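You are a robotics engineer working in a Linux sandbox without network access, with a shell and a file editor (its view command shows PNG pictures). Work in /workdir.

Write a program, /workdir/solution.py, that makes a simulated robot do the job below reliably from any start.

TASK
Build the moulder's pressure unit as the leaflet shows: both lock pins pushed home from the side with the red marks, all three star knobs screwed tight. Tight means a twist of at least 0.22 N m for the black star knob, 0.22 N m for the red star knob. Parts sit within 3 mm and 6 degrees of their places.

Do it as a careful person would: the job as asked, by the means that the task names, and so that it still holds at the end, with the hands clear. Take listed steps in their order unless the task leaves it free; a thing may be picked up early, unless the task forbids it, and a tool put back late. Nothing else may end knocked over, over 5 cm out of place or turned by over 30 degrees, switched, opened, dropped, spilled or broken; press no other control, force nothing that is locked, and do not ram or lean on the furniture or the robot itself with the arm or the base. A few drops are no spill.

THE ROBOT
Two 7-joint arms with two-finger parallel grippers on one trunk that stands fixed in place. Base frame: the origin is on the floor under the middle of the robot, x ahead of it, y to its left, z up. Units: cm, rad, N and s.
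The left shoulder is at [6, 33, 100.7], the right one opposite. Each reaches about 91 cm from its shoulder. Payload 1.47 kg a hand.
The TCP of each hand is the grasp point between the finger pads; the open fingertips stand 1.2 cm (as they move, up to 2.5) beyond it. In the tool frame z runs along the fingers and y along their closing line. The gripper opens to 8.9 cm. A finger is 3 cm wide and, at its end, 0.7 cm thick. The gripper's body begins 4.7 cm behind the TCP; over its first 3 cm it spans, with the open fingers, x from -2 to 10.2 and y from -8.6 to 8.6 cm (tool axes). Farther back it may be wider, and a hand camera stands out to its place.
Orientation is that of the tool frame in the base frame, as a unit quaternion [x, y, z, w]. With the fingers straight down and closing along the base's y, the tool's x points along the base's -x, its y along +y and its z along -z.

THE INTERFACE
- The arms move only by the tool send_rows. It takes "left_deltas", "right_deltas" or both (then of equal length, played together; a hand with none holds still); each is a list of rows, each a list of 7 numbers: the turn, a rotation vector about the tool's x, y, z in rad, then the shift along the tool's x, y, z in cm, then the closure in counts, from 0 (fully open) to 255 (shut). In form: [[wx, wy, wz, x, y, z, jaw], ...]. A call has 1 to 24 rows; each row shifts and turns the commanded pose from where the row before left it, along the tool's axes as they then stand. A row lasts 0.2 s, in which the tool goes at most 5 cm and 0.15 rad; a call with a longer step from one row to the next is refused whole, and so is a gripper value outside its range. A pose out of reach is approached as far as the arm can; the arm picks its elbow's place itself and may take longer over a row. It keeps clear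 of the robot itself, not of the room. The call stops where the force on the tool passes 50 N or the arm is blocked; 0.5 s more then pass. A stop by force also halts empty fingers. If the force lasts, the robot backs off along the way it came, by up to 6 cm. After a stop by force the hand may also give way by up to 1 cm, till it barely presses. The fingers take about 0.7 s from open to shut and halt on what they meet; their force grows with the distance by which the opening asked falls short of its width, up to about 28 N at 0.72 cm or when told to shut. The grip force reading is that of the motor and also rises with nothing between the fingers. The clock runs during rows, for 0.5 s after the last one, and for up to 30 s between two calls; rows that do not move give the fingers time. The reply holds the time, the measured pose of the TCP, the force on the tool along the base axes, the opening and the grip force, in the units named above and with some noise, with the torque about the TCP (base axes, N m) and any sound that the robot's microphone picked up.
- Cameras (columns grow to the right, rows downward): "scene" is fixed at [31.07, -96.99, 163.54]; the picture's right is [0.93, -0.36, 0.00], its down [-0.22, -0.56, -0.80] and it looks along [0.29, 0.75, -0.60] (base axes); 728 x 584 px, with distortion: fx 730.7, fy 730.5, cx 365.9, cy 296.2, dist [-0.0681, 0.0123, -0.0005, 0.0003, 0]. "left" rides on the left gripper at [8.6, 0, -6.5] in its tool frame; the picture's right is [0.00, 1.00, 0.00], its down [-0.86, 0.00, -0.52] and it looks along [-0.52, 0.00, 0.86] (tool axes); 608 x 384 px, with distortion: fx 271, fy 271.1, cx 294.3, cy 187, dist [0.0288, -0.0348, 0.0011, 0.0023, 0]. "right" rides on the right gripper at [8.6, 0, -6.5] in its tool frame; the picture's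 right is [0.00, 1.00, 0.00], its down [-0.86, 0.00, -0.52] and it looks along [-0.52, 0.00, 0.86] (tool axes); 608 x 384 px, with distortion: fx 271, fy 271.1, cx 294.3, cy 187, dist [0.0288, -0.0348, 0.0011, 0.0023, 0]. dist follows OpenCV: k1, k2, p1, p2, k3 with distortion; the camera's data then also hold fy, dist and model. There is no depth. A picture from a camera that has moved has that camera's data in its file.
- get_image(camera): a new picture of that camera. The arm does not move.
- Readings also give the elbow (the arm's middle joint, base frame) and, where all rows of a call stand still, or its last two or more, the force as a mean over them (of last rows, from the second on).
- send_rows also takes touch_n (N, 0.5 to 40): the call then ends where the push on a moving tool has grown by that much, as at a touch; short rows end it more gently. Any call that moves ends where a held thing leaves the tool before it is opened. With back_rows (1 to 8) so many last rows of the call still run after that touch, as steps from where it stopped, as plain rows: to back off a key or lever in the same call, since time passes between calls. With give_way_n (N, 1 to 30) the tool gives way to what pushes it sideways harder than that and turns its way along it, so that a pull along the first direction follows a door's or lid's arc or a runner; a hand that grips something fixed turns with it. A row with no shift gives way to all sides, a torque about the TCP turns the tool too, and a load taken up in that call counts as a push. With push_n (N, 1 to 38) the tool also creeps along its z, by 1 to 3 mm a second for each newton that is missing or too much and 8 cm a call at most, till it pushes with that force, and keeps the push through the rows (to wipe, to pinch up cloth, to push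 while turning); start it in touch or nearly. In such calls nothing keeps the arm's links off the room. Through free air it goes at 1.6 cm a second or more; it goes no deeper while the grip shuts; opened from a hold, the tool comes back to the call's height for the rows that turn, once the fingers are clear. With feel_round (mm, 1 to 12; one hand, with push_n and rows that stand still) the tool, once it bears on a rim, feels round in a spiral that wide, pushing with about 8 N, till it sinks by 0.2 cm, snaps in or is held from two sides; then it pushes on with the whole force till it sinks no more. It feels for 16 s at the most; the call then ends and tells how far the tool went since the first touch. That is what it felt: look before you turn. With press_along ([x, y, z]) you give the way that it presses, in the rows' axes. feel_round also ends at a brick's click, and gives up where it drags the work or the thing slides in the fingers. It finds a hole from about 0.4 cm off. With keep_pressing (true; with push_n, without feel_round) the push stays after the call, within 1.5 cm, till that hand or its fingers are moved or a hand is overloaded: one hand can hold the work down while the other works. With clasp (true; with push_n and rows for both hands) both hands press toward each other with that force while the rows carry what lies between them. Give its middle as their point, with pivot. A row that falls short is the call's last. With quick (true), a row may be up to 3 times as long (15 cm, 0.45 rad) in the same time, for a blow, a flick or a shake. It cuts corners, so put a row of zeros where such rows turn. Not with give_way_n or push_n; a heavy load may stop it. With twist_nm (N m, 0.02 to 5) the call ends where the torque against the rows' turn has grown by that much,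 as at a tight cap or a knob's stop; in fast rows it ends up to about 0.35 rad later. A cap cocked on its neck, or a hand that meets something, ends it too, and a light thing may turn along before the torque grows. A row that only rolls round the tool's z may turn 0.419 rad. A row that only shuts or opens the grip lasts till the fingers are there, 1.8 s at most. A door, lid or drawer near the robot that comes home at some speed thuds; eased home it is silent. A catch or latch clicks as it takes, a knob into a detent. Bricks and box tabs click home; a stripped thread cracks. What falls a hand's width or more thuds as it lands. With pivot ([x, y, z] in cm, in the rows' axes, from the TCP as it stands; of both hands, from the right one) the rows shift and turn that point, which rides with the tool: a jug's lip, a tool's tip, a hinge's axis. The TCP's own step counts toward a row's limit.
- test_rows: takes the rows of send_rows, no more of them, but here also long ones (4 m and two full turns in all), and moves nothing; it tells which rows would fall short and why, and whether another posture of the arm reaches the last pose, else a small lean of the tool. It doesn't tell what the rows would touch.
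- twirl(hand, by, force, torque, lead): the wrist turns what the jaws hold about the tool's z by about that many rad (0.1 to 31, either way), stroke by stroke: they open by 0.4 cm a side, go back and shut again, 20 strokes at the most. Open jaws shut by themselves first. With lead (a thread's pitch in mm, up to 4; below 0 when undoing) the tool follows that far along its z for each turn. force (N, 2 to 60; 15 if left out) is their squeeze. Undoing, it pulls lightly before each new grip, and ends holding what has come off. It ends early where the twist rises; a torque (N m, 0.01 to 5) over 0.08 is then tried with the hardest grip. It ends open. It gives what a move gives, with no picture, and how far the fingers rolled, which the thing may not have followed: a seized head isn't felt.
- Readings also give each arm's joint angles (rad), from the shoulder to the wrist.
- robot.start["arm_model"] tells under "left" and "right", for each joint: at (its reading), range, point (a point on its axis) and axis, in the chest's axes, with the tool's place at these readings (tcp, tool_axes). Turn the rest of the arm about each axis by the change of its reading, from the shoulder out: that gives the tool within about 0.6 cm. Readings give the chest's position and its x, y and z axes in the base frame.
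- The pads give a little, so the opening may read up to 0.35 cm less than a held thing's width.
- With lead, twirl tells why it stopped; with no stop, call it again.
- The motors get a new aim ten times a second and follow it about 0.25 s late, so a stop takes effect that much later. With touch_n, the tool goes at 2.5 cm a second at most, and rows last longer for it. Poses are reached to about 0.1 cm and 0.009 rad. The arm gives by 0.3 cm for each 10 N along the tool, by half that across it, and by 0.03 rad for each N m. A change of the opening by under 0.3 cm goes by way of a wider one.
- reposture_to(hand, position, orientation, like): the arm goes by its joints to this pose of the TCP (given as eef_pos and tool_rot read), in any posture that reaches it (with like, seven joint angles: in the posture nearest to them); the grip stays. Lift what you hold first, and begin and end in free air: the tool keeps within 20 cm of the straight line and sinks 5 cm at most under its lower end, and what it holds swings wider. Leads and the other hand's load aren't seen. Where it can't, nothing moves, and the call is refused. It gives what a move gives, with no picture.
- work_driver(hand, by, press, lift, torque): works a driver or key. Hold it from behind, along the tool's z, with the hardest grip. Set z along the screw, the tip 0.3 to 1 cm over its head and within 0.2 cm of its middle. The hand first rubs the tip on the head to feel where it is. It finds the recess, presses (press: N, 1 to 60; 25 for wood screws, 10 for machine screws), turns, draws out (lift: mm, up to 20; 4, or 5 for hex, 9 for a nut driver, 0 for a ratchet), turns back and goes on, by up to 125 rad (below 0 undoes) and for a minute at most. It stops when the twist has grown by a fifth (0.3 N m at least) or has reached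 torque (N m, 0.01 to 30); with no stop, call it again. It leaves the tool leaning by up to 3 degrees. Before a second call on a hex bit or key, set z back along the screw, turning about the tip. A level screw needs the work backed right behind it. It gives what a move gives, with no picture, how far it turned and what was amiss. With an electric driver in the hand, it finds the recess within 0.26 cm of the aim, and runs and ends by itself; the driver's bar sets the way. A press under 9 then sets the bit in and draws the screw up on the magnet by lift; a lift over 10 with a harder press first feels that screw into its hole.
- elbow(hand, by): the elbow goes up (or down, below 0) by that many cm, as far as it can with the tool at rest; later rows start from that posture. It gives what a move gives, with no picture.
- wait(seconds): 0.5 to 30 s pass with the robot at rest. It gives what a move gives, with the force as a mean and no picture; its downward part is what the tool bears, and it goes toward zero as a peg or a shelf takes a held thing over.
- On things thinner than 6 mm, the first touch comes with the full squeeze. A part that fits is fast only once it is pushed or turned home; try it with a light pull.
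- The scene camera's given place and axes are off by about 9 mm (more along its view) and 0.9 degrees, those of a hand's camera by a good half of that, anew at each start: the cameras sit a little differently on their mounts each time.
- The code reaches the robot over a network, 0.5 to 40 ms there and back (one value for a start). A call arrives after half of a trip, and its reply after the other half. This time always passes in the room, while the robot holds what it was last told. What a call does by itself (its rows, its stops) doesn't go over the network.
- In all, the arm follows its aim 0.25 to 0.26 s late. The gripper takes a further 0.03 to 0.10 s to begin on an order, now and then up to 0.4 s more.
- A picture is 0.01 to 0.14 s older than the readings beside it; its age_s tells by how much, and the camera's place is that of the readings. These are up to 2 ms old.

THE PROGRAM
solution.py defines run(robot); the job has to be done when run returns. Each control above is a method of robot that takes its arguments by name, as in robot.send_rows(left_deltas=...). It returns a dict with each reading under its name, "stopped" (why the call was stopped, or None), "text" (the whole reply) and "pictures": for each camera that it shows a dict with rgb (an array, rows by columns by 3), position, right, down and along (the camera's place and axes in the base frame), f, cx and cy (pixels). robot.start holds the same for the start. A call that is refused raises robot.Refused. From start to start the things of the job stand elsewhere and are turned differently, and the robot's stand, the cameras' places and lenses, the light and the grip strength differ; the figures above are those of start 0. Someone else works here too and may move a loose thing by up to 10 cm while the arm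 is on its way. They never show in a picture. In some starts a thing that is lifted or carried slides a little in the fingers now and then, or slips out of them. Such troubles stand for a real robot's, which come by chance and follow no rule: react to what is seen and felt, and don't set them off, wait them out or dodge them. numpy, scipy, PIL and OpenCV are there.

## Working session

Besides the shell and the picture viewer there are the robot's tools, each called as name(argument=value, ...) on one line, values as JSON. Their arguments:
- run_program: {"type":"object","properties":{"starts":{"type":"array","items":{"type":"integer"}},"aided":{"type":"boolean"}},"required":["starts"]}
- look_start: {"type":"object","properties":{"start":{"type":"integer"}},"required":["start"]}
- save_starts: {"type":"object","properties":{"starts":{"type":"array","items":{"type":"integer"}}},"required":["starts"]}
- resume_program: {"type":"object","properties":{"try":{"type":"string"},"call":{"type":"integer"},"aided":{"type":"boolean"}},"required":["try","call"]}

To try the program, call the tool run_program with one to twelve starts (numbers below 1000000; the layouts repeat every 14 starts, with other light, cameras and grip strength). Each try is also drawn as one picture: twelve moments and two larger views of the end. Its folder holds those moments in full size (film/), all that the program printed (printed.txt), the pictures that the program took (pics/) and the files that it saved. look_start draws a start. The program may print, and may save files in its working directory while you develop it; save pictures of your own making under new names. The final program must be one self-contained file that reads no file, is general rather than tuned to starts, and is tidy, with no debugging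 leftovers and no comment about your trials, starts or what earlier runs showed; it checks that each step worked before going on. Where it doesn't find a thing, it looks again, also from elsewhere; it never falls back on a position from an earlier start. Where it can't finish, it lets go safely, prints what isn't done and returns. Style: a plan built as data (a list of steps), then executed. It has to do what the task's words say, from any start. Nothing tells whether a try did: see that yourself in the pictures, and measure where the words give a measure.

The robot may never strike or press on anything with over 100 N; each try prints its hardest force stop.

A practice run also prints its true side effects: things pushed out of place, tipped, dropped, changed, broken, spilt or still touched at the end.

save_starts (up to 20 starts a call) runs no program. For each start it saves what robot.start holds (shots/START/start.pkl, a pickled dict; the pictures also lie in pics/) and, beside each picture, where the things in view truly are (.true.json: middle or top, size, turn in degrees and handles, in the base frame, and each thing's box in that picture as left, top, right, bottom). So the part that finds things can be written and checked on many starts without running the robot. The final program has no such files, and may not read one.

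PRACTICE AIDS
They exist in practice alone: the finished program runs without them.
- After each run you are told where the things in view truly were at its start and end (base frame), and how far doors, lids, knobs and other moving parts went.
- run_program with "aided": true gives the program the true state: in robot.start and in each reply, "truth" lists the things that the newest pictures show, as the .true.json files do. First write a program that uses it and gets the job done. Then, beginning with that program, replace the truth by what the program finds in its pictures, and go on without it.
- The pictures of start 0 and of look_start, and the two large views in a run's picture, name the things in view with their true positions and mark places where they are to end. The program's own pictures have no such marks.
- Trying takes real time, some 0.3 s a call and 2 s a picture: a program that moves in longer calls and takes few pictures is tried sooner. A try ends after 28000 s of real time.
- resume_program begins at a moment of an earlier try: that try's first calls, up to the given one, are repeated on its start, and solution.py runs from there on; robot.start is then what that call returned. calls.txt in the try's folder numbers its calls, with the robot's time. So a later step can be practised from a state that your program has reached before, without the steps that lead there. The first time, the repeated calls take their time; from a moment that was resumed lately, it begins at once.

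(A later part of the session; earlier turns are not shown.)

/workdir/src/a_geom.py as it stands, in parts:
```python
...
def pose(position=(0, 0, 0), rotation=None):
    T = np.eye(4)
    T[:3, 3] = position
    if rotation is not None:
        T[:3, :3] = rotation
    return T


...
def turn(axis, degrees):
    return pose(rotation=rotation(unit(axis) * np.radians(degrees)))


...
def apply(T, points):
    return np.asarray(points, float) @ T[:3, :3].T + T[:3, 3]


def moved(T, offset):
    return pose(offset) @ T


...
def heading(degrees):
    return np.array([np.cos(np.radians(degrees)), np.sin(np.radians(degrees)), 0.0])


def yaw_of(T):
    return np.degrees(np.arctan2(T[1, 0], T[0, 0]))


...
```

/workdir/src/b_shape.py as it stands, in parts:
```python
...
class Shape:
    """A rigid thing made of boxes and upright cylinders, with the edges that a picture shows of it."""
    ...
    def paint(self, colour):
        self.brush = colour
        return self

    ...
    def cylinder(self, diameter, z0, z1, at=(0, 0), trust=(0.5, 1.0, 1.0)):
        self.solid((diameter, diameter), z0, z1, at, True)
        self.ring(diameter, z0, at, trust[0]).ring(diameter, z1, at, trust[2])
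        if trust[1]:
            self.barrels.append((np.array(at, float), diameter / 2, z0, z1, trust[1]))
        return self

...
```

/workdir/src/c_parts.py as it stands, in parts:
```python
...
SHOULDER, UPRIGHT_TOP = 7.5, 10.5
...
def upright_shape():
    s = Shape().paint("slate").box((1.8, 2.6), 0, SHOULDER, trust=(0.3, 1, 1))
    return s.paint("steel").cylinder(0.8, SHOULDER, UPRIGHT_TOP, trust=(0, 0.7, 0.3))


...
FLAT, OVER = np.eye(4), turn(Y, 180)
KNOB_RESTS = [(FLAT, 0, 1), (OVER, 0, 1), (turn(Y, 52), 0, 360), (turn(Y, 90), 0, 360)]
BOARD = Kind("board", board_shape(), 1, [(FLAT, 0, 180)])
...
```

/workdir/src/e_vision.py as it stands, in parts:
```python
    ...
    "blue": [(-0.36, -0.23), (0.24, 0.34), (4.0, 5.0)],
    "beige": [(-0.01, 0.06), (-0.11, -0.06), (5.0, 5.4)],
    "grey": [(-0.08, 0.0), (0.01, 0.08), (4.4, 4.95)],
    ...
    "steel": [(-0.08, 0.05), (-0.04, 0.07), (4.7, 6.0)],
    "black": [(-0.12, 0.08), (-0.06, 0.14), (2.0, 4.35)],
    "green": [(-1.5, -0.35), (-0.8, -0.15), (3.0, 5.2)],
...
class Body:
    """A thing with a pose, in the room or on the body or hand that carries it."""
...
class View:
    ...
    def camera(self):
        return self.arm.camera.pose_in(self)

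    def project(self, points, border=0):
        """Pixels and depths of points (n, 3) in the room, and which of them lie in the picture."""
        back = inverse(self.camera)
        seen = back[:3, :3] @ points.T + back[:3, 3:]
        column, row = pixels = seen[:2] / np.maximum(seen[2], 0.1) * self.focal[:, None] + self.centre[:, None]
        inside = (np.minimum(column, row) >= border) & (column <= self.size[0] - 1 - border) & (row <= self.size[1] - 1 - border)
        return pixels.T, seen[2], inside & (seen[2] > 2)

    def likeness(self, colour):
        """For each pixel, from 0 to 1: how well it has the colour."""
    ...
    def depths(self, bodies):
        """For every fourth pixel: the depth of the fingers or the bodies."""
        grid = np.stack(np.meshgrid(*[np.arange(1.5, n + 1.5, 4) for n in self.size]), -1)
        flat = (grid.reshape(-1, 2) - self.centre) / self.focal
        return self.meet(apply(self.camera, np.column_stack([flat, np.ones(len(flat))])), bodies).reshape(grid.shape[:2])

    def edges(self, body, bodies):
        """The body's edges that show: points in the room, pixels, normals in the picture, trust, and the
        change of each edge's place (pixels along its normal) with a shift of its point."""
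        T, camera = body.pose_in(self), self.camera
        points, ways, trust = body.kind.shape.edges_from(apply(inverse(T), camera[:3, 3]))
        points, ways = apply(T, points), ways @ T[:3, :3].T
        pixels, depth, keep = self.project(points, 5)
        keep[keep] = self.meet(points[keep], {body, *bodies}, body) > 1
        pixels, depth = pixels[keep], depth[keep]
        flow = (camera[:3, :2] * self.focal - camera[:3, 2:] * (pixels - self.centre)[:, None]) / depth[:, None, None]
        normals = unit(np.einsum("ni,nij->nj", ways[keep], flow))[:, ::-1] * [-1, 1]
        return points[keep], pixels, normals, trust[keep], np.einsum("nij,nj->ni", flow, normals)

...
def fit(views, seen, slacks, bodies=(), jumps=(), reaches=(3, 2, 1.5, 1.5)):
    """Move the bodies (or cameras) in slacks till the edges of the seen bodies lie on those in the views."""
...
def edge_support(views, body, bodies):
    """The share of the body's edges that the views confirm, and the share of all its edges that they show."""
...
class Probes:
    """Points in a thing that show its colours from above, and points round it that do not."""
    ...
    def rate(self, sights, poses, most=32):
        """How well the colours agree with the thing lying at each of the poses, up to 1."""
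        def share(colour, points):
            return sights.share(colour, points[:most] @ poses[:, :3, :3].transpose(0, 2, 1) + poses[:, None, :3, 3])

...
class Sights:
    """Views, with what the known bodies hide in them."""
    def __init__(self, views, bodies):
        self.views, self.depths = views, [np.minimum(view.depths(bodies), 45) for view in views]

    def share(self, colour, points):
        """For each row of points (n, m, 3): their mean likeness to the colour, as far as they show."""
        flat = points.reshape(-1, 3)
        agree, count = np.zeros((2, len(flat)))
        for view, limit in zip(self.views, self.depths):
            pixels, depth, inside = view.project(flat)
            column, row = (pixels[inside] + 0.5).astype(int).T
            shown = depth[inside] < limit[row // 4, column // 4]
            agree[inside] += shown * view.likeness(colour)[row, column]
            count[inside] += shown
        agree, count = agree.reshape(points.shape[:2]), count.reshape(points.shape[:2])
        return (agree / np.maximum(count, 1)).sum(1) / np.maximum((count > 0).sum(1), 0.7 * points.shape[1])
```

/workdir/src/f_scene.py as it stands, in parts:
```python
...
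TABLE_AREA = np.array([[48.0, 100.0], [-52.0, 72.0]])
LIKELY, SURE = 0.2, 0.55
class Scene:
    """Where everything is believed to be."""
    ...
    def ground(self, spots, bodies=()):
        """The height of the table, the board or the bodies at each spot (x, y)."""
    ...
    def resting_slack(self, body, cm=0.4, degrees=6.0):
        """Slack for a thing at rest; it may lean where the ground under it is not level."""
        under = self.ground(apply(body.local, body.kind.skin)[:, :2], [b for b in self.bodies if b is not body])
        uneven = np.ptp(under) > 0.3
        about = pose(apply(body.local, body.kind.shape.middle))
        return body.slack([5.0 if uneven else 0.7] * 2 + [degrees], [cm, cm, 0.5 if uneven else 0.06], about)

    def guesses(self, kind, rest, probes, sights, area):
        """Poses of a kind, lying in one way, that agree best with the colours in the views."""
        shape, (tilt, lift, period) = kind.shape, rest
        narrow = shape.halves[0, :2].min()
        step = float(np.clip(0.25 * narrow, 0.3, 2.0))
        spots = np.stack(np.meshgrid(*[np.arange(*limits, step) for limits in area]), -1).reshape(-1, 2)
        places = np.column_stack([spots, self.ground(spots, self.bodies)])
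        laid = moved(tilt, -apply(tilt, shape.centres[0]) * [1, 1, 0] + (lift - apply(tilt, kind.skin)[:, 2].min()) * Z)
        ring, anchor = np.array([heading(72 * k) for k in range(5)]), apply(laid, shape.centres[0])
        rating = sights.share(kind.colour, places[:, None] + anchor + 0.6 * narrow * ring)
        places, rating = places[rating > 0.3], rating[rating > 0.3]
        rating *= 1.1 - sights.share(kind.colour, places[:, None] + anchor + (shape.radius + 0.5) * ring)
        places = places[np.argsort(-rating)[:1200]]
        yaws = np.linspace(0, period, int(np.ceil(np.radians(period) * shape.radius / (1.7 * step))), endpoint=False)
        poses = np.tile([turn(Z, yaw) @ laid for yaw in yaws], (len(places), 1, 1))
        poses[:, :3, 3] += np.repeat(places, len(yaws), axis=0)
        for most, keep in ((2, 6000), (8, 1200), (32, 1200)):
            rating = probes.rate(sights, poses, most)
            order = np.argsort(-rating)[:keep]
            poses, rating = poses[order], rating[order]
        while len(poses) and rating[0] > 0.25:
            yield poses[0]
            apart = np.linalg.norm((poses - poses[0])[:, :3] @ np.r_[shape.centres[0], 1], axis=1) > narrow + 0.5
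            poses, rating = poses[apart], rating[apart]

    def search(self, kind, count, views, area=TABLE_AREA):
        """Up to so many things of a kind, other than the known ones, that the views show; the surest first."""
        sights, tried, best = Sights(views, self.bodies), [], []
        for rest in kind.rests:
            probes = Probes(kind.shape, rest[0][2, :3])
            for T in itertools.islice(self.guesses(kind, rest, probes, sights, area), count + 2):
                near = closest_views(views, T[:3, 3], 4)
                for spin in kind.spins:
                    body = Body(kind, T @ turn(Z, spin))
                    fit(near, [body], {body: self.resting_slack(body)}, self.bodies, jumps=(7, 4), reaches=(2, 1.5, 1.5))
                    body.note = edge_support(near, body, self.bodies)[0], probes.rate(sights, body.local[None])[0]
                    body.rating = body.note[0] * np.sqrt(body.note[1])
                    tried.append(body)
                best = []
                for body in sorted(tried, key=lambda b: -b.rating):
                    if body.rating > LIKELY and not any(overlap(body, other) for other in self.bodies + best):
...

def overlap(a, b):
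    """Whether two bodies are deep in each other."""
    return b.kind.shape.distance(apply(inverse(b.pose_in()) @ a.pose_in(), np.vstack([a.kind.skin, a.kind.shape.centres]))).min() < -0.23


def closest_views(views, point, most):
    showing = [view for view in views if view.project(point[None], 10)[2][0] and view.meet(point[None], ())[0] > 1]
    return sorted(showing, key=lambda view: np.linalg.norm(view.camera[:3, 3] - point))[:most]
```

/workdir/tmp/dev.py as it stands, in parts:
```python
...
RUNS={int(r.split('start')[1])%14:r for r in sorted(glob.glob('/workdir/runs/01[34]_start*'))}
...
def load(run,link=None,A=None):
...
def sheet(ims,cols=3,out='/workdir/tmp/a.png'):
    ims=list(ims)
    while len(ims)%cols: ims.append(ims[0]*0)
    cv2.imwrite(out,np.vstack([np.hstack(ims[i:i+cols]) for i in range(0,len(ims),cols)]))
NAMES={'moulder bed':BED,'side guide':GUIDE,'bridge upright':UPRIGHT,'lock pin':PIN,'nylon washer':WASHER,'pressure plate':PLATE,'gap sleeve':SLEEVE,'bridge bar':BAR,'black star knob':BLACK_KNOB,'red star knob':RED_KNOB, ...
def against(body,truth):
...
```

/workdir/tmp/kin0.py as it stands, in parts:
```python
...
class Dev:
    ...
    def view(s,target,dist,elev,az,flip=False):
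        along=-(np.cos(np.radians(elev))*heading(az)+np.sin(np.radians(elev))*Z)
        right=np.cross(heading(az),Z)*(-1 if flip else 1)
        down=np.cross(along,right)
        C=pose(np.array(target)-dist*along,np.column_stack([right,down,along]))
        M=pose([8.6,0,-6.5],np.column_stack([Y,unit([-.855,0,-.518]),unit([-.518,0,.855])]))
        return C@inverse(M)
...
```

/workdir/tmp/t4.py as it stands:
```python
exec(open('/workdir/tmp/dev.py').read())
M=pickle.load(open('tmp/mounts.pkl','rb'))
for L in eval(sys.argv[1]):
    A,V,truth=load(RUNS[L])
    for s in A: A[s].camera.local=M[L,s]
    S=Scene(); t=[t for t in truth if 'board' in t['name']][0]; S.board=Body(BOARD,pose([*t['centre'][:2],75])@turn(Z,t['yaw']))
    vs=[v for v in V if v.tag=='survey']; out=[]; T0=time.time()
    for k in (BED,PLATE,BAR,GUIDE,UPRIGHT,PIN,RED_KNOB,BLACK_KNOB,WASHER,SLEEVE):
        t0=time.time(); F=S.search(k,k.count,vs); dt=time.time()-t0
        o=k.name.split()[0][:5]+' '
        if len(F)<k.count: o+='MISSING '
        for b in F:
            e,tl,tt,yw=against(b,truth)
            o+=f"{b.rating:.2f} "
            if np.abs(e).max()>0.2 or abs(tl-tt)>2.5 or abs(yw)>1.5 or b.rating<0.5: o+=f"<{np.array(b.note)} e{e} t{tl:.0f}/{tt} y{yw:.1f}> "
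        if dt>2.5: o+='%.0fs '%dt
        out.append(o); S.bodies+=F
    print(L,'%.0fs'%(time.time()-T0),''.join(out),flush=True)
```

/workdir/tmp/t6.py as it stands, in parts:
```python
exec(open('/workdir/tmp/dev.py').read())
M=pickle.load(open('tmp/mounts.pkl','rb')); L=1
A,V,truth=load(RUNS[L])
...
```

View /workdir/tmp/a.png

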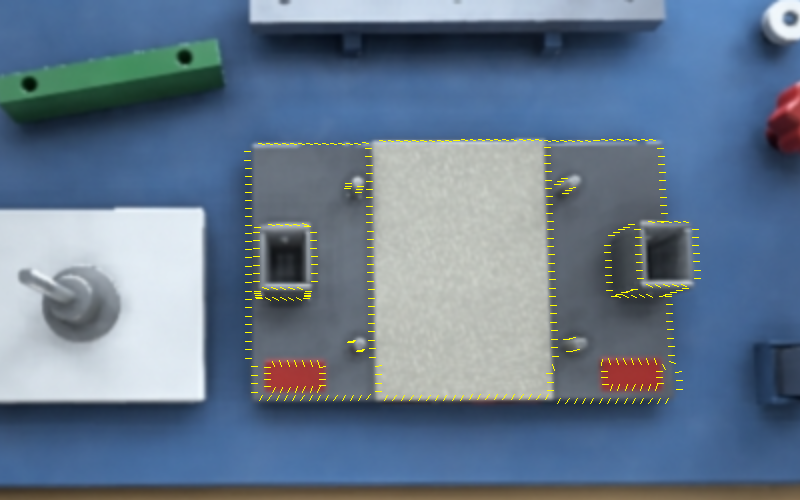

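```bash
cd /workdir; sed -i 's/camera\[:3, 2:\] \* (pixels/camera[:3, 2:3] * (pixels/' src/e_vision.py; export OMP_NUM_THREADS=1 OPENBLAS_NUM_THREADS=1; python3 tmp/t1.py | cut -c1-140 | sed -n '1,2p;7,8p;11,12p'; python3 tmp/t4.py 'range(0,7)' > tmp/o1 & python3 tmp/t4.py 'range(7,14)' > tmp/o2; wait; cat tmp/o1 tmp/o2
```

```text
0 l 6 mount [-0.05 -0.5  -0.1 ] [-0.18 -0.56  0.41] bed [-0.07 -0.    0.25] [-0.01 -0.04  0.  ] res [0.15 0.16 0.12 0.13 0.2  0.18] 0.4s
0 r 6 mount [-0.06  0.02  0.1 ] [-0.02 -0.11  0.21] bed [-0.07  0.05  0.26] [ 0.03 -0.1  -0.02] res [0.12 0.11 0.12 0.16 0.15 0.11] 0.5s
3 l 6 mount [-0.15 -0.21 -0.44] [0.17 0.35 0.01] bed [-0.05  0.04  0.27] [-0.04  0.03 -0.06] res [0.2  0.2  0.27 0.21 0.23 0.2 ] 0.4s
3 r 6 mount [-0.21 -0.11 -0.6 ] [ 0.43 -0.09  0.29] bed [0.11 0.04 0.24] [-0.01 -0.02 -0.01] res [0.23 0.34 0.24 0.19 0.2  0.19] 0.4s
5 l 6 mount [ 0.07 -0.14 -0.59] [ 0.32 -0.16 -1.24] bed [-0.01  0.09  0.2 ] [ 0.03 -0.02 -0.  ] res [0.19 0.29 0.21 0.28 0.24 0.22] 0.4s
5 r 5 mount [ 0.04  0.5  -0.95] [-0.23  0.3  -0.43] bed [-0.09 -0.05  0.23] [-0.   -0.01 -0.08] res [0.23 0.37 0.25 0.21 0.25] 0.3s
0 20s bed 0.86 press 0.72 bridg 0.82 side 0.84 0.44 <[0.5 0.8] e[ 0.23  0.23 -0.21] t90/0 y49.3> 3s uprig 0.57 0.55 7s lock 0.71 0.69 red 0.73 <[0.84 0.74] e[ 0.23 -0.01  0.11] t0/0 y0.0> black 0.70 0.70 washe 0.81 0.78 gap 0.70 
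1 13s bed 0.88 press 0.78 bridg 0.84 side 0.85 0.74 uprig 0.59 0.58 lock 0.73 0.72 red 0.71 black 0.74 0.73 washe 0.71 0.68 gap 0.65 
2 24s bed 0.90 press 0.73 bridg 0.84 side 0.83 0.75 uprig 0.58 0.58 lock 0.74 0.71 red 0.76 black 0.79 0.39 <[0.48 0.67] e[-0.24  0.48  0.69] t85/49 y0.0> 12s washe 0.79 0.79 gap 0.79 
3 17s bed 0.84 press 0.76 bridg 0.87 side 0.80 0.79 uprig 0.61 0.59 lock 0.71 0.71 red 0.76 black 0.78 0.76 3s washe 0.82 0.82 gap 0.72 
4 18s bed 0.89 press 0.80 bridg 0.80 side 0.81 0.76 uprig 0.52 0.51 <[0.65 0.62] e[-0.05 -0.03  0.03] t1/0 y2.1> 6s lock 0.71 0.66 red 0.63 black 0.70 0.70 washe 0.79 0.78 gap 0.73 
5 29s bed 0.79 press 0.82 bridg 0.74 side 0.83 0.76 uprig 0.22 <[0.33 0.47] e[-0.84 19.47 -1.98] t91/0 y3.7> 0.21 <[0.3  0.47] e[ -2.69 -18.    -0.96] t1/0 y7.1> 6s lock 0.67 0.54 3s red 0.71 black 0.62 0.36 <[0.51 0.51] e[ 24.57 -28.23  -0.23] t90/0 y0.0> 11s washe 0.66 0.64 gap 0.62 
6 29s bed 0.91 press 0.74 bridg 0.82 side 0.81 0.72 uprig 0.56 0.21 <[0.28 0.55] e[ 2.09 15.84 -2.43] t91/0 y81.3> 6s lock 0.68 0.67 red 0.65 <[0.8  0.66] e[0.25 0.11 0.01] t1/0 y0.0> black 0.74 0.32 <[0.43 0.56] e[-0.56 -0.26 -0.46] t86/52 y0.0> 13s washe 0.77 0.73 gap 0.67 
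7 22s bed 0.87 press 0.75 bridg 0.47 <[0.55 0.75] e[ 0.34 -0.06 -0.94] t2/0 y0.0> 3s side 0.83 0.79 uprig 0.48 <[0.63 0.57] e[-0.07 -0.02  0.05] t0/0 y-0.0> 0.47 <[0.61 0.6 ] e[-0.01  0.01  0.02] t0/0 y1.3> 6s lock 0.70 0.66 red 0.66 black 0.59 0.56 3s washe 0.78 0.76 gap 0.69 
8 20s bed 0.88 press 0.78 bridg 0.87 side 0.81 0.78 uprig 0.54 0.28 <[0.36 0.6 ] e[ 2.14 26.31 -3.1 ] t89/0 y70.9> 6s lock 0.67 0.65 red 0.64 3s black 0.73 0.67 washe 0.81 0.80 gap 0.67 
9 19s bed 0.92 press 0.74 bridg 0.58 <[0.65 0.79] e[ 0.42 -0.5  -0.93] t2/0 y0.3> 3s side 0.84 0.73 uprig 0.58 0.54 6s lock 0.70 0.69 red 0.73 black 0.71 0.66 washe 0.79 0.76 gap 0.72 
10 26s bed 0.85 press 0.77 bridg 0.87 side 0.87 0.80 uprig 0.64 <[0.74 0.73] e[-0.01  0.11  0.03] t1/0 y-1.5> 0.54 7s lock 0.75 0.70 red 0.57 <[0.72 0.63] e[ 0.07  0.14 -0.31] t53/52 y0.0> 7s black 0.78 0.74 washe 0.67 0.63 gap 0.61 
11 20s bed 0.83 press 0.76 bridg 0.77 side 0.79 0.38 <[0.42 0.81] e[ 0.02 -0.11 -0.28] t90/0 y-72.0> uprig 0.55 0.48 <[0.63 0.59] e[-0.04 -0.01  0.02] t0/0 y1.5> 6s lock 0.71 0.71 red 0.70 black 0.70 0.69 washe 0.76 0.75 gap 0.73 
12 17s bed 0.86 press 0.82 bridg 0.80 side 0.90 0.83 uprig 0.55 0.49 <[0.63 0.6 ] e[-0.05 -0.05  0.01] t1/0 y-0.9> 5s lock 0.70 0.67 red 0.67 black 0.69 0.65 washe 0.81 0.80 gap 0.58 
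13 18s bed 0.89 press 0.73 bridg 0.86 side 0.80 0.76 uprig MISSING 0.24 <[0.32 0.55] e[-9.38 63.38 -4.9 ] t90/0 y87.2> 6s lock 0.70 0.68 red 0.72 black 0.79 0.74 washe 0.77 0.75 gap 0.70 
```

```bash
cd /workdir; cat > tmp/t7.py <<'E'
exec(open('/workdir/tmp/dev.py').read())
M=pickle.load(open('tmp/mounts.pkl','rb')); ims=[]
def crop(v,c,r,bodies=()):
    im=cv2.resize(np.clip(v.image[...,::-1],0,255).astype('u1'),None,fx=4,fy=4,interpolation=cv2.INTER_CUBIC)
    for b in bodies:
        for u in v.edges(b,())[1]: cv2.circle(im,tuple(np.round(((u+.5)*4-.5)*16).astype(int)),12,(0,255,255),-1,cv2.LINE_AA,4)
    u=v.project(c[None])[0][0]; r=int(4*r*271/np.linalg.norm(v.camera[:3,3]-c))
    return cv2.resize(cv2.getRectSubPix(im,(2*r,2*r),tuple(u*4)),(240,240),interpolation=cv2.INTER_AREA)
for L,k in [(13,UPRIGHT),(5,UPRIGHT),(5,BLACK_KNOB),(2,BLACK_KNOB),(6,BLACK_KNOB)]:
    A,V,truth=load(RUNS[L])
    for s in A: A[s].camera.local=M[L,s]
    S=Scene(); t=[t for t in truth if 'board' in t['name']][0]; S.board=Body(BOARD,pose([*t['centre'][:2],75])@turn(Z,t['yaw']))
    vs=[v for v in V if v.tag=='survey']; si=Sights(vs,[])
    for t in truth:
        if NAMES.get(t['name']) is not k or (L in(2,6) and not t['tilt']): continue
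        c=np.array(t['centre']); near=closest_views(vs,c,4); best=None
        for yaw in (range(0,360,30) if t['tilt'] else [t['yaw']]):
          for spin in k.spins:
            R=turn(Z,yaw)@turn(Y,t['tilt'])@turn(Z,spin); b=Body(k,pose(c)@R@pose(-k.shape.middle))
            fit(near,[b],{b:S.resting_slack(b)},jumps=(7,4),reaches=(2,1.5,1.5)); e=edge_support(near,b,())[0]
            if best is None or e>best[0]: best=e,b,yaw
        e,b,yaw=best; pr=Probes(k.shape,b.local[2,:3]*(1 if t['tilt'] else 0)+Z*(0 if t['tilt'] else 1))
        print(L,c,'support %.2f'%e,[(col,si.share(col,apply(b.local,p)[None])) for col,p,w in pr.groups],'around',si.share(k.colour,apply(b.local,pr.around)[None]),against(b,truth),yaw,'low',apply(b.local,k.skin)[:,2].min())
        row=[crop(v,c,k.shape.radius*1.1,[b]) for v in near]; ims+=row+[row[0]*0]*(4-len(row))
sheet(ims,8)
E
python3 tmp/t7.py
```

```text
13 [ 59.5 -14.5  80.2] support 0.71 [('slate', array([0.54])), ('steel', array([0.92]))] around [0.27] (array([-0.01,  0.  ,  0.02]), np.float64(0.1804691496871945), 0, np.float64(1.0298932812803656)) -90.0 low 74.9681271001278
13 [ 59.5 -21.   80.2] support 0.75 [('slate', array([0.59])), ('steel', array([0.93]))] around [0.26] (array([ 0.  , -0.01,  0.03]), np.float64(0.3461212323084205), 0, np.float64(-0.22788240905373414)) -90.0 low 74.97081216515245
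5 [59.5 -9.5 80.2] support 0.64 [('slate', array([0.45])), ('steel', array([0.98]))] around [0.18] (array([-0.01, -0.05, -0.01]), np.float64(0.16765066907142093), 0, np.float64(1.2803051728144936)) -90.0 low 74.93897654898662
5 [ 59.5 -16.   80.2] support 0.61 [('slate', array([0.55])), ('steel', array([0.94]))] around [0.25] (array([-0.04, -0.04,  0.01]), np.float64(0.09849557744186467), 0, np.float64(0.8448142210822596)) -90.0 low 74.95956241738558
5 [ 73.6 -24.   76.3] support 0.72 [('black', array([0.64])), ('steel', array([0.96]))] around [0.02] (array([ 0.02, -0.09, -0.01]), np.float64(0.31123289652196773), 0, 0) -81.0 low 74.90822345306077
5 [ 57.2 -34.4  75.3] support 0.79 [('black', array([0.92])), ('steel', array([0.94]))] around [0.09] (array([ 0.04, -0.08, -0.03]), np.float64(0.6595170065281903), 0, 0) -8.0 low 73.88495846064629
2 [ 71.6 -36.9  75.7] support 0.70 [('black', array([0.84])), ('steel', array([0.04]))] around [0.03] (array([ 0.05, -0.03,  0.08]), np.float64(50.57539443706426), 49, 0) 240 low 74.19105130521474
6 [51.8 -1.  75.7] support 0.72 [('black', array([0.67])), ('steel', array([0.32]))] around [0.08] (array([0.03, 0.03, 0.08]), np.float64(50.76708354704924), 52, 0) 180 low 74.19320335350636
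```

View /workdir/tmp/a.png

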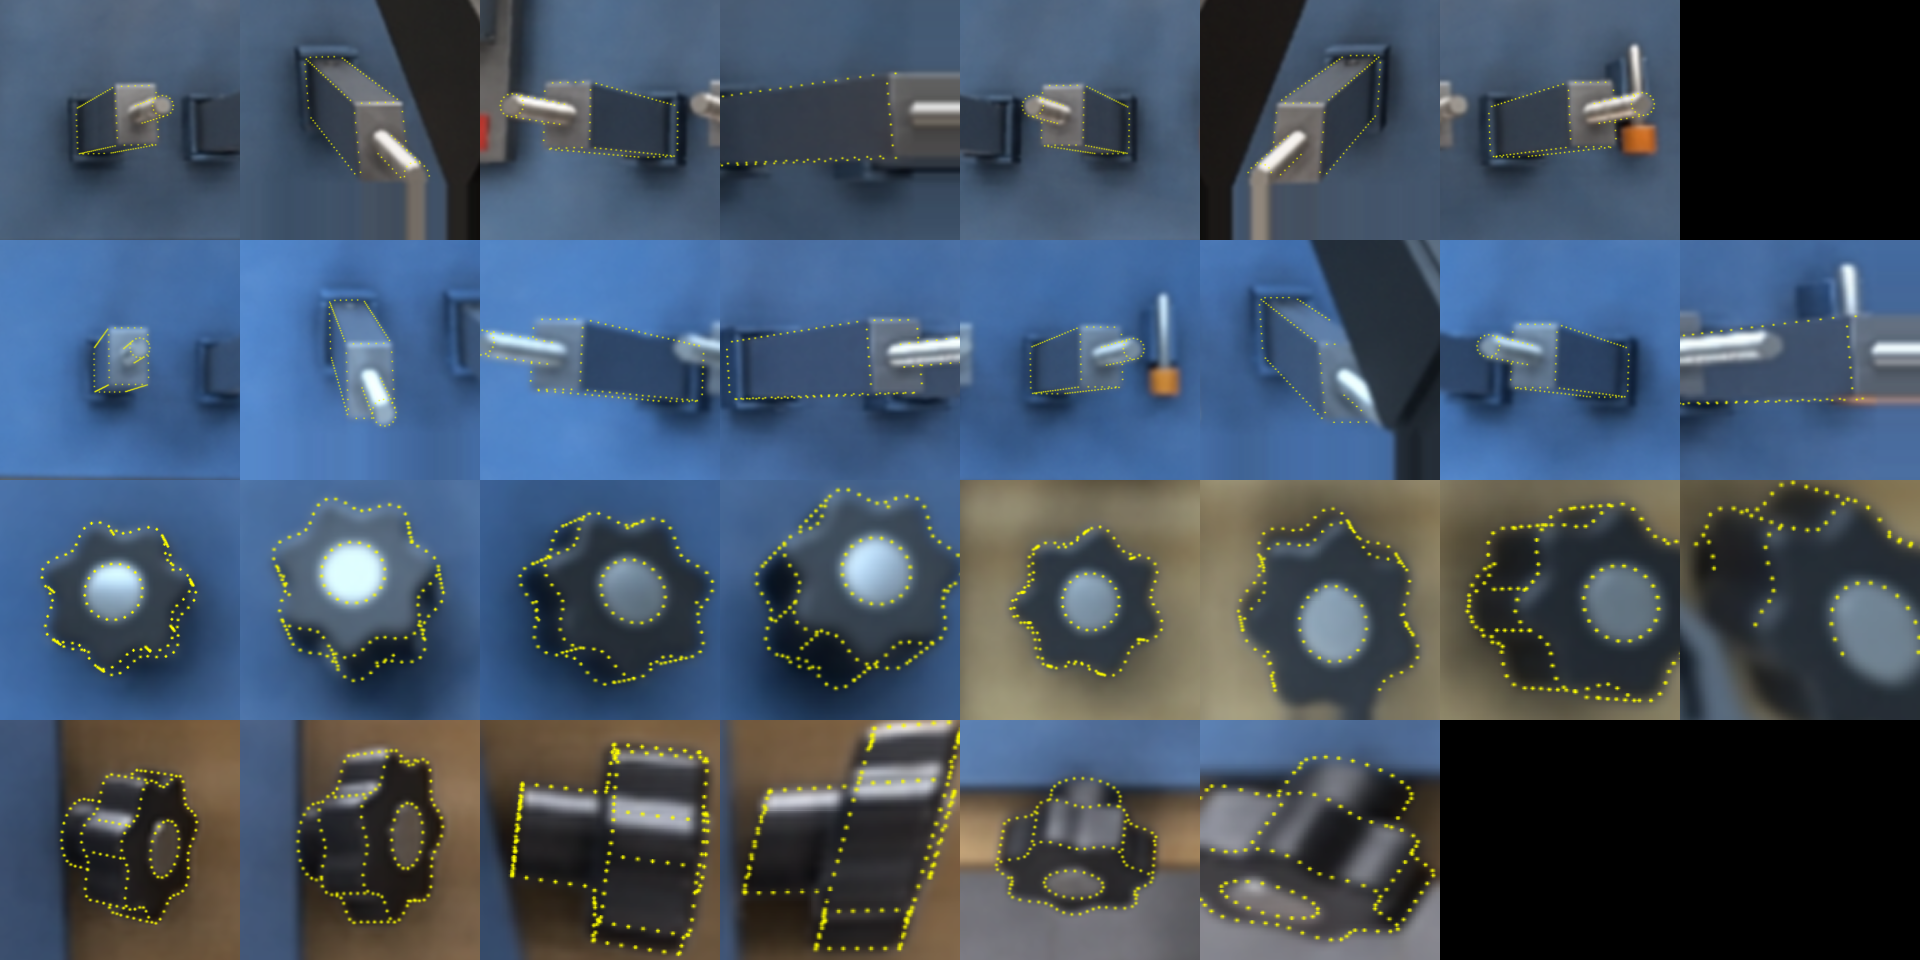

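```bash
cd /workdir; python3 - <<'E'
s=open('/workdir/src/e_vision.py').read()
s=s.replace('''    "beige":''','''    "wood": [(0.12, 0.26), (-0.42, -0.2), (4.1, 5.2)],
    "beige":''')
s=s.replace('"black": [(-0.12, 0.08), (-0.06, 0.14), (2.0, 4.35)]','"black": [(-0.12, 0.08), (-0.06, 0.14), (2.0, 4.45)]')
s=s.replace('''        self.views, self.depths = views, [np.minimum(view.depths(bodies), 45) for view in views]
''','''        self.views, self.depths = views, [view.depths(bodies) for view in views]
''')
s=s.replace('''        """For each row of points (n, m, 3): their mean likeness to the colour, as far as they show."""''','''        """For each row of points (n, m, 3): their mean likeness to the colour (None: to known ground), as far as they show."""''')
s=s.replace('''            shown = depth[inside] < limit[row // 4, column // 4]
            agree[inside] += shown * view.likeness(colour)[row, column]
''','''            known = limit[row // 4, column // 4]
            shown = depth[inside] < np.minimum(known, 45)
            if colour:
                agree[inside] += shown * view.likeness(colour)[row, column]
            else:
                agree[inside] += shown * np.maximum(known < 45, (view.likeness("blue") + view.likeness("wood"))[row, column])
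''')
open('/workdir/src/e_vision.py','w').write(s)

s=open('/workdir/src/c_parts.py').read()
s=s.replace('''    s = Shape().paint("slate").box((1.8, 2.6), 0, SHOULDER, trust=(0.3, 1, 1))
    return s.paint("steel").cylinder(0.8, SHOULDER, UPRIGHT_TOP, trust=(0, 0.7, 0.3))''','''    s = Shape().paint("steel").cylinder(0.8, SHOULDER, UPRIGHT_TOP, trust=(0, 0.7, 0.3))
    return s.paint("slate").box((1.8, 2.6), 0, SHOULDER, trust=(0.3, 1, 1))''')
s=s.replace('(turn(Y, 52), 0, 360)','(turn(Y, 51), 0.15, 360)')
open('/workdir/src/c_parts.py','w').write(s)

s=open('/workdir/src/f_scene.py').read()
a=s.index('    def guesses('); b=s.index('def overlap(')
s=s[:a]+'''    def guesses(self, kind, rest, probes, sights, area):
        """Spot by spot, the poses of a kind lying in one way that agree best with the colours in the views."""
        shape, (tilt, lift, period) = kind.shape, rest
        narrow, ring = shape.halves[0, :2].min(), np.array([heading(72 * k) for k in range(5)])
        step = float(np.clip(0.25 * narrow, 0.3, 1.0))
        spots = np.stack(np.meshgrid(*[np.arange(*limits, step) for limits in area]), -1).reshape(-1, 2)
        heights = self.ground(spots, self.bodies)
        nearby = np.max([self.ground(spots + 0.3 * shape.radius * way[:2]) for way in ring], 0)
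        places = np.vstack([np.column_stack([spots, heights]), np.column_stack([spots, nearby])[nearby > heights]])
        laid = moved(tilt, -apply(tilt, shape.centres[0]) * [1, 1, 0] + (lift - apply(tilt, kind.skin)[:, 2].min()) * Z)
        anchor = apply(laid, shape.centres[0])
        rating = sights.share(kind.colour, places[:, None] + anchor + 0.6 * narrow * ring)
        places, rating = places[rating > 0.3], rating[rating > 0.3]
        merit = 0.3 + sights.share(None, places[:, None] + anchor + min(shape.radius + 0.5, narrow + 2.5) * ring).clip(0, 0.7)
        order = np.argsort(-rating * merit)[:1200]
        yaws = np.linspace(0, period, int(np.ceil(np.radians(period) * shape.radius / (1.7 * step))), endpoint=False)
        poses, merit = np.tile([turn(Z, yaw) @ laid for yaw in yaws], (len(order), 1, 1)), np.repeat(merit[order], len(yaws))
        poses[:, :3, 3] += np.repeat(places[order], len(yaws), axis=0)
        for most, keep in ((2, 8000), (8, 2000), (32, 2000)):
            rating = probes.rate(sights, poses, most)
            order = np.argsort(-rating * merit)[:keep]
            poses, rating, merit = poses[order], rating[order], merit[order]
        while len(poses) and rating[0] > 0.25:
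            here = np.linalg.norm((poses - poses[0])[:, :3] @ np.r_[shape.centres[0], 1], axis=1) < narrow + 0.8
            rivals, starts = poses[here & (rating > 0.75 * rating[0])], []
            while len(rivals) and len(starts) < 6:
                starts.append(rivals[0])
                rivals = rivals[np.linalg.norm(((rivals - rivals[0])[:, :3] @ np.c_[probes.around, np.ones(32)].T), axis=1).max(1) > 1.1]
            yield starts
            poses, rating = poses[~here], rating[~here]

    def best_of(self, kind, starts, probes, sights):
        """The body that fits the views best from any of these poses."""
        views = closest_views(sights.views, apply(starts[0], kind.shape.middle), 4)
        rivals = [Body(kind, T @ turn(Z, spin)) for T in starts for spin in kind.spins]
        for stages, keep in ((dict(jumps=(5 + int(kind.shape.radius / 2),), reaches=(3,)), 3), (dict(jumps=(4,)), 1)):
            for body in rivals:
                fit(views, [body], {body: self.resting_slack(body)}, self.bodies, **stages)
                body.note = edge_support(views, body, self.bodies)[0], probes.rate(sights, body.local[None])[0]
                body.rating = body.note[0] * np.sqrt(body.note[1])
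            rivals = sorted(rivals, key=lambda body: -body.rating)[:keep]
        return rivals[0]

    def search(self, kind, count, views, area=TABLE_AREA):
        """Up to so many things of a kind, other than the known ones, that the views show; the surest first."""
        sights, tried, best = Sights(views, self.bodies), [], []
        for rest in kind.rests:
            probes = Probes(kind.shape, rest[0][2, :3])
            for starts in itertools.islice(self.guesses(kind, rest, probes, sights, area), count + 1):
                if any(body.rating > SURE and overlap(Body(kind, starts[0]), body) for body in best):
                    continue
                tried.append(self.best_of(kind, starts, probes, sights))
                best = []
                for body in sorted(tried, key=lambda b: -b.rating):
                    if body.rating > LIKELY and not any(overlap(body, other) for other in self.bodies + best):
                        best.append(body)
                if sum(body.rating > SURE for body in best) >= count:
                    return best[:count]
        return best[:count]


'''+s[b:]
open('/workdir/src/f_scene.py','w').write(s)
E
export OMP_NUM_THREADS=1 OPENBLAS_NUM_THREADS=1; python3 tmp/t4.py 'range(0,7)' > tmp/o1 & python3 tmp/t4.py 'range(7,14)' > tmp/o2; wait; cat tmp/o1 tmp/o2
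```

```text
0 21s bed 0.88 3s press 0.72 bridg 0.83 side 0.84 0.45 <[0.5 0.8] e[ 0.22  0.23 -0.19] t90/0 y46.9> 3s uprig 0.70 0.61 3s lock 0.72 0.70 red 0.74 <[0.85 0.75] e[ 0.21 -0.01  0.12] t0/0 y0.0> black 0.71 0.71 3s washe 0.80 0.79 gap 0.69 
1 16s bed 0.88 press 0.79 bridg 0.84 side 0.85 0.74 uprig 0.69 0.69 lock 0.73 0.72 red 0.71 black 0.75 0.73 washe 0.72 0.68 gap 0.65 
2 36s bed 0.29 <[0.44 0.45] e[2.88 1.31 0.03] t0/0 y-0.0> 4s press 0.74 bridg 0.84 side 0.83 0.75 3s uprig 0.68 0.67 3s lock 0.75 0.71 red 0.76 black 0.81 0.39 <[0.47 0.66] e[-0.24  0.48  0.71] t84/49 y0.0> 18s washe 0.79 0.78 gap 0.79 
3 16s bed 0.84 press 0.78 bridg 0.87 side 0.80 0.79 uprig 0.72 0.66 lock 0.72 0.72 red 0.77 black 0.78 0.77 washe 0.82 0.82 gap 0.72 
4 12s bed 0.89 press 0.85 bridg 0.81 side 0.81 0.76 uprig 0.64 0.62 lock 0.70 0.66 red 0.64 black 0.71 0.70 washe 0.79 0.78 gap 0.72 
5 21s bed 0.82 press 0.84 bridg 0.74 side 0.84 0.76 uprig 0.55 0.52 8s lock 0.68 0.63 red 0.70 black 0.75 0.64 washe 0.70 0.64 gap 0.62 
6 24s bed 0.90 press 0.74 bridg 0.82 side 0.82 0.71 uprig 0.66 0.59 3s lock 0.68 0.65 red 0.65 <[0.8  0.66] e[0.25 0.11 0.01] t1/0 y0.0> black 0.74 0.57 8s washe 0.77 0.73 gap 0.68 
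7 23s bed 0.86 3s press 0.78 bridg 0.72 side 0.84 0.79 uprig 0.58 <[0.64 0.83] e[-0.03 -0.02  0.  ] t1/0 y1.9> 0.57 3s lock 0.71 0.67 red 0.66 black 0.59 0.57 5s washe 0.78 0.74 gap 0.70 
8 20s bed 0.87 press 0.78 bridg 0.87 side 0.81 0.78 uprig 0.63 0.60 lock 0.70 0.64 red 0.64 4s black 0.75 0.68 3s washe 0.82 0.81 gap 0.67 
9 25s bed 0.91 3s press 0.79 bridg 0.85 side 0.83 0.74 uprig 0.65 0.53 10s lock 0.70 0.69 red 0.73 black 0.72 0.68 washe 0.80 0.76 gap 0.71 
10 20s bed 0.37 <[0.54 0.47] e[-1.68  0.06  0.03] t0/0 y-0.4> 3s press 0.77 bridg 0.62 <[0.68 0.81] e[-0.05 -0.87  0.02] t0/0 y-0.1> side 0.87 0.84 <[0.94 0.8 ] e[ 0.03  0.17 -0.35] t9/10 y0.9> uprig 0.71 <[0.75 0.89] e[-0.    0.11  0.1 ] t1/0 y-1.6> 0.62 lock 0.76 0.72 red 0.58 <[0.73 0.62] e[ 0.06  0.14 -0.3 ] t54/52 y0.0> 6s black 0.76 0.75 washe 0.70 0.65 gap 0.61 
11 13s bed 0.83 press 0.76 bridg 0.78 side MISSING 0.79 uprig 0.62 0.59 lock 0.71 0.71 red 0.70 black 0.70 0.70 washe 0.76 0.75 gap 0.72 
12 17s bed 0.30 <[0.45 0.45] e[-2.16  0.03 -0.06] t0/0 y0.0> 3s press 0.82 bridg 0.81 side 0.90 0.45 <[0.48 0.86] e[-0.   -0.07 -0.13] t89/0 y-62.0> uprig 0.62 0.60 lock 0.70 0.67 red 0.68 black 0.69 0.66 washe 0.81 0.80 gap 0.58 
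13 17s bed 0.89 press 0.75 bridg 0.88 side 0.80 0.76 uprig 0.65 0.61 lock 0.71 0.69 red 0.72 black 0.79 0.74 washe 0.78 0.75 gap 0.71 
```

```bash
cd /workdir; python3 - <<'E'
s=open('/workdir/src/f_scene.py').read()
s=s.replace('''        merit = 0.3 + sights.share(None, places[:, None] + anchor + min(shape.radius + 0.5, narrow + 2.5) * ring).clip(0, 0.7)
''','''        wide = np.linalg.norm((apply(laid, kind.skin) - anchor)[:, :2], axis=1).max()
        merit = 0.15 + sights.share(None, places[:, None] + anchor + (wide + 0.8) * ring).clip(0, 0.35)
''')
open('/workdir/src/f_scene.py','w').write(s)
E
cat > tmp/t8.py <<'E'
exec(open('/workdir/tmp/dev.py').read())
M=pickle.load(open('tmp/mounts.pkl','rb')); ims=[]
for L,k,ri in [(0,GUIDE,0),(11,GUIDE,0),(12,GUIDE,0),(2,BLACK_KNOB,2)]:
    A,V,truth=load(RUNS[L])
    for s in A: A[s].camera.local=M[L,s]
    S=Scene(); t=[t for t in truth if 'board' in t['name']][0]; S.board=Body(BOARD,pose([*t['centre'][:2],75])@turn(Z,t['yaw']))
    vs=[v for v in V if v.tag=='survey']; si=Sights(vs,[]); rest=k.rests[ri]; pr=Probes(k.shape,rest[0][2,:3])
    print(L,[(t['centre'],t['yaw'],t['tilt']) for t in truth if NAMES.get(t['name']) is k])
    for st in itertools.islice(S.guesses(k,rest,pr,si,TABLE_AREA),3):
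        b=S.best_of(k,st,pr,si); print('  ',[(apply(T,k.shape.middle).round(1).tolist(),round(yaw_of(T))) for T in st],pr.rate(si,np.array(st)),'->',apply(b.local,k.shape.middle),np.array(b.note),len(closest_views(vs,b.local[:3,3],4)))
E
python3 tmp/t8.py
```

```text
0 [([76.3, 39.7, 76.1], -119.0, 0), ([62.2, 49.3, 76.1], 162.0, 0)]
   [([62.4, 49.7, 76.1], 162), ([62.4, 49.7, 75.1], 158), ([62.1, 48.8, 76.1], 158), ([62.7, 50.9, 75.1], 158), ([62.7, 50.9, 76.1], 162), ([62.1, 48.5, 76.1], 167)] [0.94 0.87 0.85 0.84 0.81 0.77] -> [62.23 49.3  76.13] [0.88 0.91] 2
   [([63.0, 51.5, 75.1], 162), ([63.0, 51.2, 76.1], 158), ([63.3, 52.7, 75.1], 162), ([62.7, 51.2, 75.1], 154), ([63.3, 52.7, 75.1], 154), ([63.0, 51.2, 76.1], 167)] [0.81 0.75 0.75 0.71 0.68 0.67] -> [62.72 50.85 76.09] [0.58 0.82] 2
   [([61.8, 48.2, 76.1], 162), ([61.8, 47.0, 76.1], 162), ([61.2, 47.0, 76.1], 158), ([61.5, 48.2, 76.1], 154)] [0.79 0.74 0.65 0.6 ] -> [61.97 48.52 76.1 ] [0.62 0.82] 2
11 [([64.1, 50.3, 76.0], 12.0, 8), ([79.9, 32.9, 76.1], -180.0, 0)]
   [([64.2, 50.3, 76.1], 13), ([64.2, 50.3, 75.1], 9), ([63.9, 51.2, 76.1], 9), ([64.2, 49.4, 76.1], 9), ([63.9, 51.5, 75.1], 13), ([63.9, 51.2, 76.1], 18)] [0.9  0.85 0.82 0.81 0.8  0.74] -> [64.16 50.26 75.92] [0.85 0.88] 2
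   [([64.5, 48.5, 76.1], 9), ([64.8, 47.3, 76.1], 13), ([64.8, 48.2, 76.1], 18), ([64.5, 47.6, 76.1], 4)] [0.77 0.71 0.67 0.63] -> [64.55 48.47 76.18] [0.49 0.78] 2
   [([63.9, 51.8, 75.1], 13), ([63.9, 52.7, 75.1], 9), ([63.9, 51.8, 75.1], 4), ([64.5, 51.8, 75.1], 18), ([63.6, 52.7, 75.1], 18)] [0.76 0.69 0.62 0.59 0.59] -> [63.82 51.83 75.68] [0.54 0.76] 2
12 [([73.5, 31.2, 76.1], 179.0, 0), ([60.6, 57.2, 75.1], 163.0, 0)]
   [([60.9, 57.8, 75.1], 162), ([60.6, 56.6, 75.1], 162), ([61.2, 59.3, 75.1], 158), ([60.3, 57.2, 75.1], 158), ([60.3, 57.2, 75.1], 167), ([61.2, 58.7, 75.1], 167)] [0.96 0.89 0.86 0.83 0.79 0.75] -> [60.63 57.31 75.1 ] [0.92 0.95] 1
   [([61.2, 59.6, 75.1], 162), ([61.5, 60.8, 75.1], 162)] [0.83 0.74] -> [61.34 59.57 75.11] [0.58 0.79] 1
   [([60.0, 56.0, 75.1], 162), ([60.0, 55.1, 75.1], 167), ([59.7, 55.1, 75.1], 158)] [0.83 0.77 0.71] -> [60.13 55.67 75.29] [0.63 0.79] 1
2 [([71.6, -36.9, 75.7], -58.0, 49), ([69.5, -43.6, 75.3], -154.0, 0)]
   [([68.9, -44.1, 75.8], 25), ([69.1, -42.7, 75.8], -74), ([69.7, -42.7, 75.8], -99), ([68.8, -43.5, 75.8], 0), ([70.0, -43.2, 75.8], -137), ([69.0, -42.8, 75.8], -50)] [0.85 0.82 0.81 0.8  0.8  0.8 ] -> [ 69.84 -42.68  75.76] [0.41 0.83] 3
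   [([71.4, -36.8, 75.8], 12), ([71.5, -37.0, 75.8], 37), ([71.4, -36.5, 75.8], -25), ([71.0, -36.4, 76.8], 25), ([71.0, -35.9, 76.8], 0), ([71.6, -37.1, 75.8], 62)] [0.69 0.69 0.68 0.66 0.65 0.61] -> [ 70.79 -36.08  76.63] [0.47 0.68] 4
   [([61.6, 16.3, 76.8], 25), ([61.6, 16.8, 76.8], 0), ([60.1, 15.6, 76.8], 112), ([61.3, 17.0, 76.8], 50), ([62.1, 16.6, 76.8], 37), ([61.5, 16.5, 76.8], 74)] [0.57 0.55 0.51 0.5  0.52 0.47] -> [61.8  16.08 76.88] [0.44 0.54] 4
```

```bash
cd /workdir; python3 - <<'E'
s=open('/workdir/src/f_scene.py').read()
a=s.index('        while len(poses) and rating[0] > 0.25:'); b=s.index('def overlap(')
s=s[:a]+'''        while len(poses) and rating[0] > 0.25:
            here = np.linalg.norm((poses - poses[0])[:, :2] @ np.r_[shape.centres[0], 1], axis=1) < max(narrow + 0.8, 0.6 * wide)
            rivals, starts = poses[here & (rating > (0.7 if wide < 4 else 0.9) * rating[0])], []
            while len(rivals) and len(starts) < 12:
                starts.append(rivals[0])
                rivals = rivals[wide * np.linalg.norm((rivals - rivals[0])[:, :3, :3], axis=1).max(1) > 0.8]
            yield starts
            poses, rating = poses[~here], rating[~here]

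    def best_of(self, kind, starts, probes, sights):
        """The body that fits the views best from any of these poses, and its rating."""
        rivals = [Body(kind, T @ turn(Z, spin)) for T in starts for spin in kind.spins]
        views = closest_views(sights.views, apply(starts[0], kind.shape.middle))
        for most, jump, reaches, keep in ((2, 5 + int(kind.shape.radius), (3,), 3), (4, 4, (3, 2, 1.5, 1.5), 1)):
            ratings = {}
            for body in rivals:
                fit(views[:most], [body], {body: self.resting_slack(body)}, self.bodies, (jump,), reaches)
                ratings[body] = edge_support(views[:most], body, self.bodies)[0] * np.sqrt(probes.rate(sights, body.local[None])[0])
            rivals = sorted(rivals, key=ratings.get, reverse=True)[:keep]
        return rivals[0], ratings[rivals[0]]

    def search(self, kind, views, area=TABLE_AREA):
        """The likeliest thing of a kind in the views, other than the known bodies, and its rating."""
        sights, best = Sights(views, self.bodies), (None, 0.0)
        for rest in kind.rests:
            probes = Probes(kind.shape, rest[0][2, :3])
            for starts in itertools.islice(self.guesses(kind, rest, probes, sights, area), 2):
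                body, rating = self.best_of(kind, starts, probes, sights)
                if rating > best[1] and not any(overlap(body, other) for other in self.bodies):
                    best = body, rating
                if best[1] > SURE:
                    return best
        return best


'''+s[b:]
s=s.replace('def closest_views(views, point, most):','def closest_views(views, point):').replace("point))[:most]","point))")
open('/workdir/src/f_scene.py','w').write(s)
s=open('/workdir/tmp/t4.py').read()
s=s.replace("F=S.search(k,k.count,vs);","F=find(k);").replace("out.append(o); S.bodies+=F","out.append(o)").replace("{np.array(b.note)} ","")
s=s.replace("for L in eval","""def find(k):
    F=[]
    for i in range(k.count):
        b,r=S.search(k,vs)
        if r>0.2: b.rating=r; F.append(b); S.bodies.append(b)
    return F
for L in eval""")
open('/workdir/tmp/t4.py','w').write(s)
E
export OMP_NUM_THREADS=1 OPENBLAS_NUM_THREADS=1; python3 tmp/t4.py 'range(0,7)' > tmp/o1 & python3 tmp/t4.py 'range(7,14)' > tmp/o2; wait; cat tmp/o1 tmp/o2
```

```text
0 27s bed 0.88 press 0.73 bridg 0.83 side 0.84 0.81 4s uprig 0.70 0.61 5s lock 0.70 0.72 3s red 0.74 <e[ 0.21 -0.01  0.13] t0/0 y0.0> black 0.71 0.71 3s washe 0.81 0.79 3s gap 0.68 
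1 25s bed 0.88 press 0.79 bridg 0.84 side 0.86 0.74 3s uprig 0.69 0.55 <e[20.99 25.12 -1.13] t96/0 y-72.0> 8s lock 0.72 0.72 red 0.71 black 0.73 0.75 3s washe 0.68 0.72 gap 0.65 
2 33s bed 0.90 press 0.74 bridg 0.85 side 0.83 0.75 uprig 0.67 0.47 <e[21.12 12.31 -1.44] t99/0 y-64.4> 7s lock 0.71 0.73 red 0.76 black 0.81 0.53 13s washe 0.79 0.78 3s gap 0.79 
3 31s bed 0.85 press 0.78 bridg 0.88 side 0.79 0.80 3s uprig MISSING 0.72 9s lock 0.71 0.71 3s red 0.77 black 0.77 0.77 3s washe 0.82 0.82 3s gap 0.72 3s 
4 20s bed 0.89 press 0.85 bridg 0.81 side 0.76 0.81 3s uprig 0.61 0.63 3s lock 0.66 0.71 red 0.63 black 0.71 0.70 3s washe 0.78 0.79 gap 0.73 
5 26s bed 0.82 press 0.84 bridg 0.74 side 0.76 0.84 3s uprig 0.56 0.54 8s lock 0.63 0.68 red 0.70 black 0.75 0.64 3s washe 0.70 0.64 gap 0.62 
6 29s bed 0.91 press 0.74 bridg 0.82 side 0.72 0.70 3s uprig 0.58 0.65 4s lock 0.68 0.69 3s red 0.65 <e[0.25 0.11 0.01] t1/0 y0.0> black 0.74 0.57 9s washe 0.77 0.73 3s gap 0.67 
7 36s bed 0.86 press 0.78 bridg 0.72 side 0.79 0.83 3s uprig 0.55 0.56 13s lock 0.67 0.71 3s red 0.67 black 0.59 0.57 5s washe 0.78 0.74 gap 0.69 
8 20s bed 0.87 press 0.78 bridg 0.87 side 0.79 0.81 uprig 0.63 0.61 4s lock 0.66 0.68 red 0.64 black 0.75 0.68 3s washe 0.81 0.82 gap 0.67 
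9 18s bed 0.92 press 0.79 bridg 0.85 side 0.73 0.84 uprig 0.65 0.64 4s lock 0.69 0.71 red 0.73 black 0.71 0.67 washe 0.77 0.80 gap 0.72 
10 31s bed 0.85 press 0.77 bridg 0.87 side 0.87 0.83 3s uprig 0.71 <e[-0.    0.11  0.09] t1/0 y-1.6> 0.62 5s lock 0.75 0.72 3s red 0.57 <e[ 0.06  0.14 -0.3 ] t54/52 y0.0> 7s black 0.76 0.76 3s washe 0.64 0.70 3s gap 0.61 
11 24s bed 0.82 press 0.76 bridg 0.78 side 0.79 0.72 4s uprig 0.63 0.60 5s lock 0.71 0.71 3s red 0.70 black 0.70 0.70 3s washe 0.75 0.76 gap 0.72 
12 20s bed 0.86 press 0.82 bridg 0.80 side 0.90 0.83 3s uprig 0.62 0.61 4s lock 0.66 0.72 red 0.68 black 0.69 0.66 3s washe 0.82 0.80 gap 0.58 
13 23s bed 0.89 press 0.73 bridg 0.88 side 0.76 0.80 3s uprig 0.65 0.61 4s lock 0.69 0.70 3s red 0.72 black 0.79 0.74 3s washe 0.75 0.78 3s gap 0.71 
```

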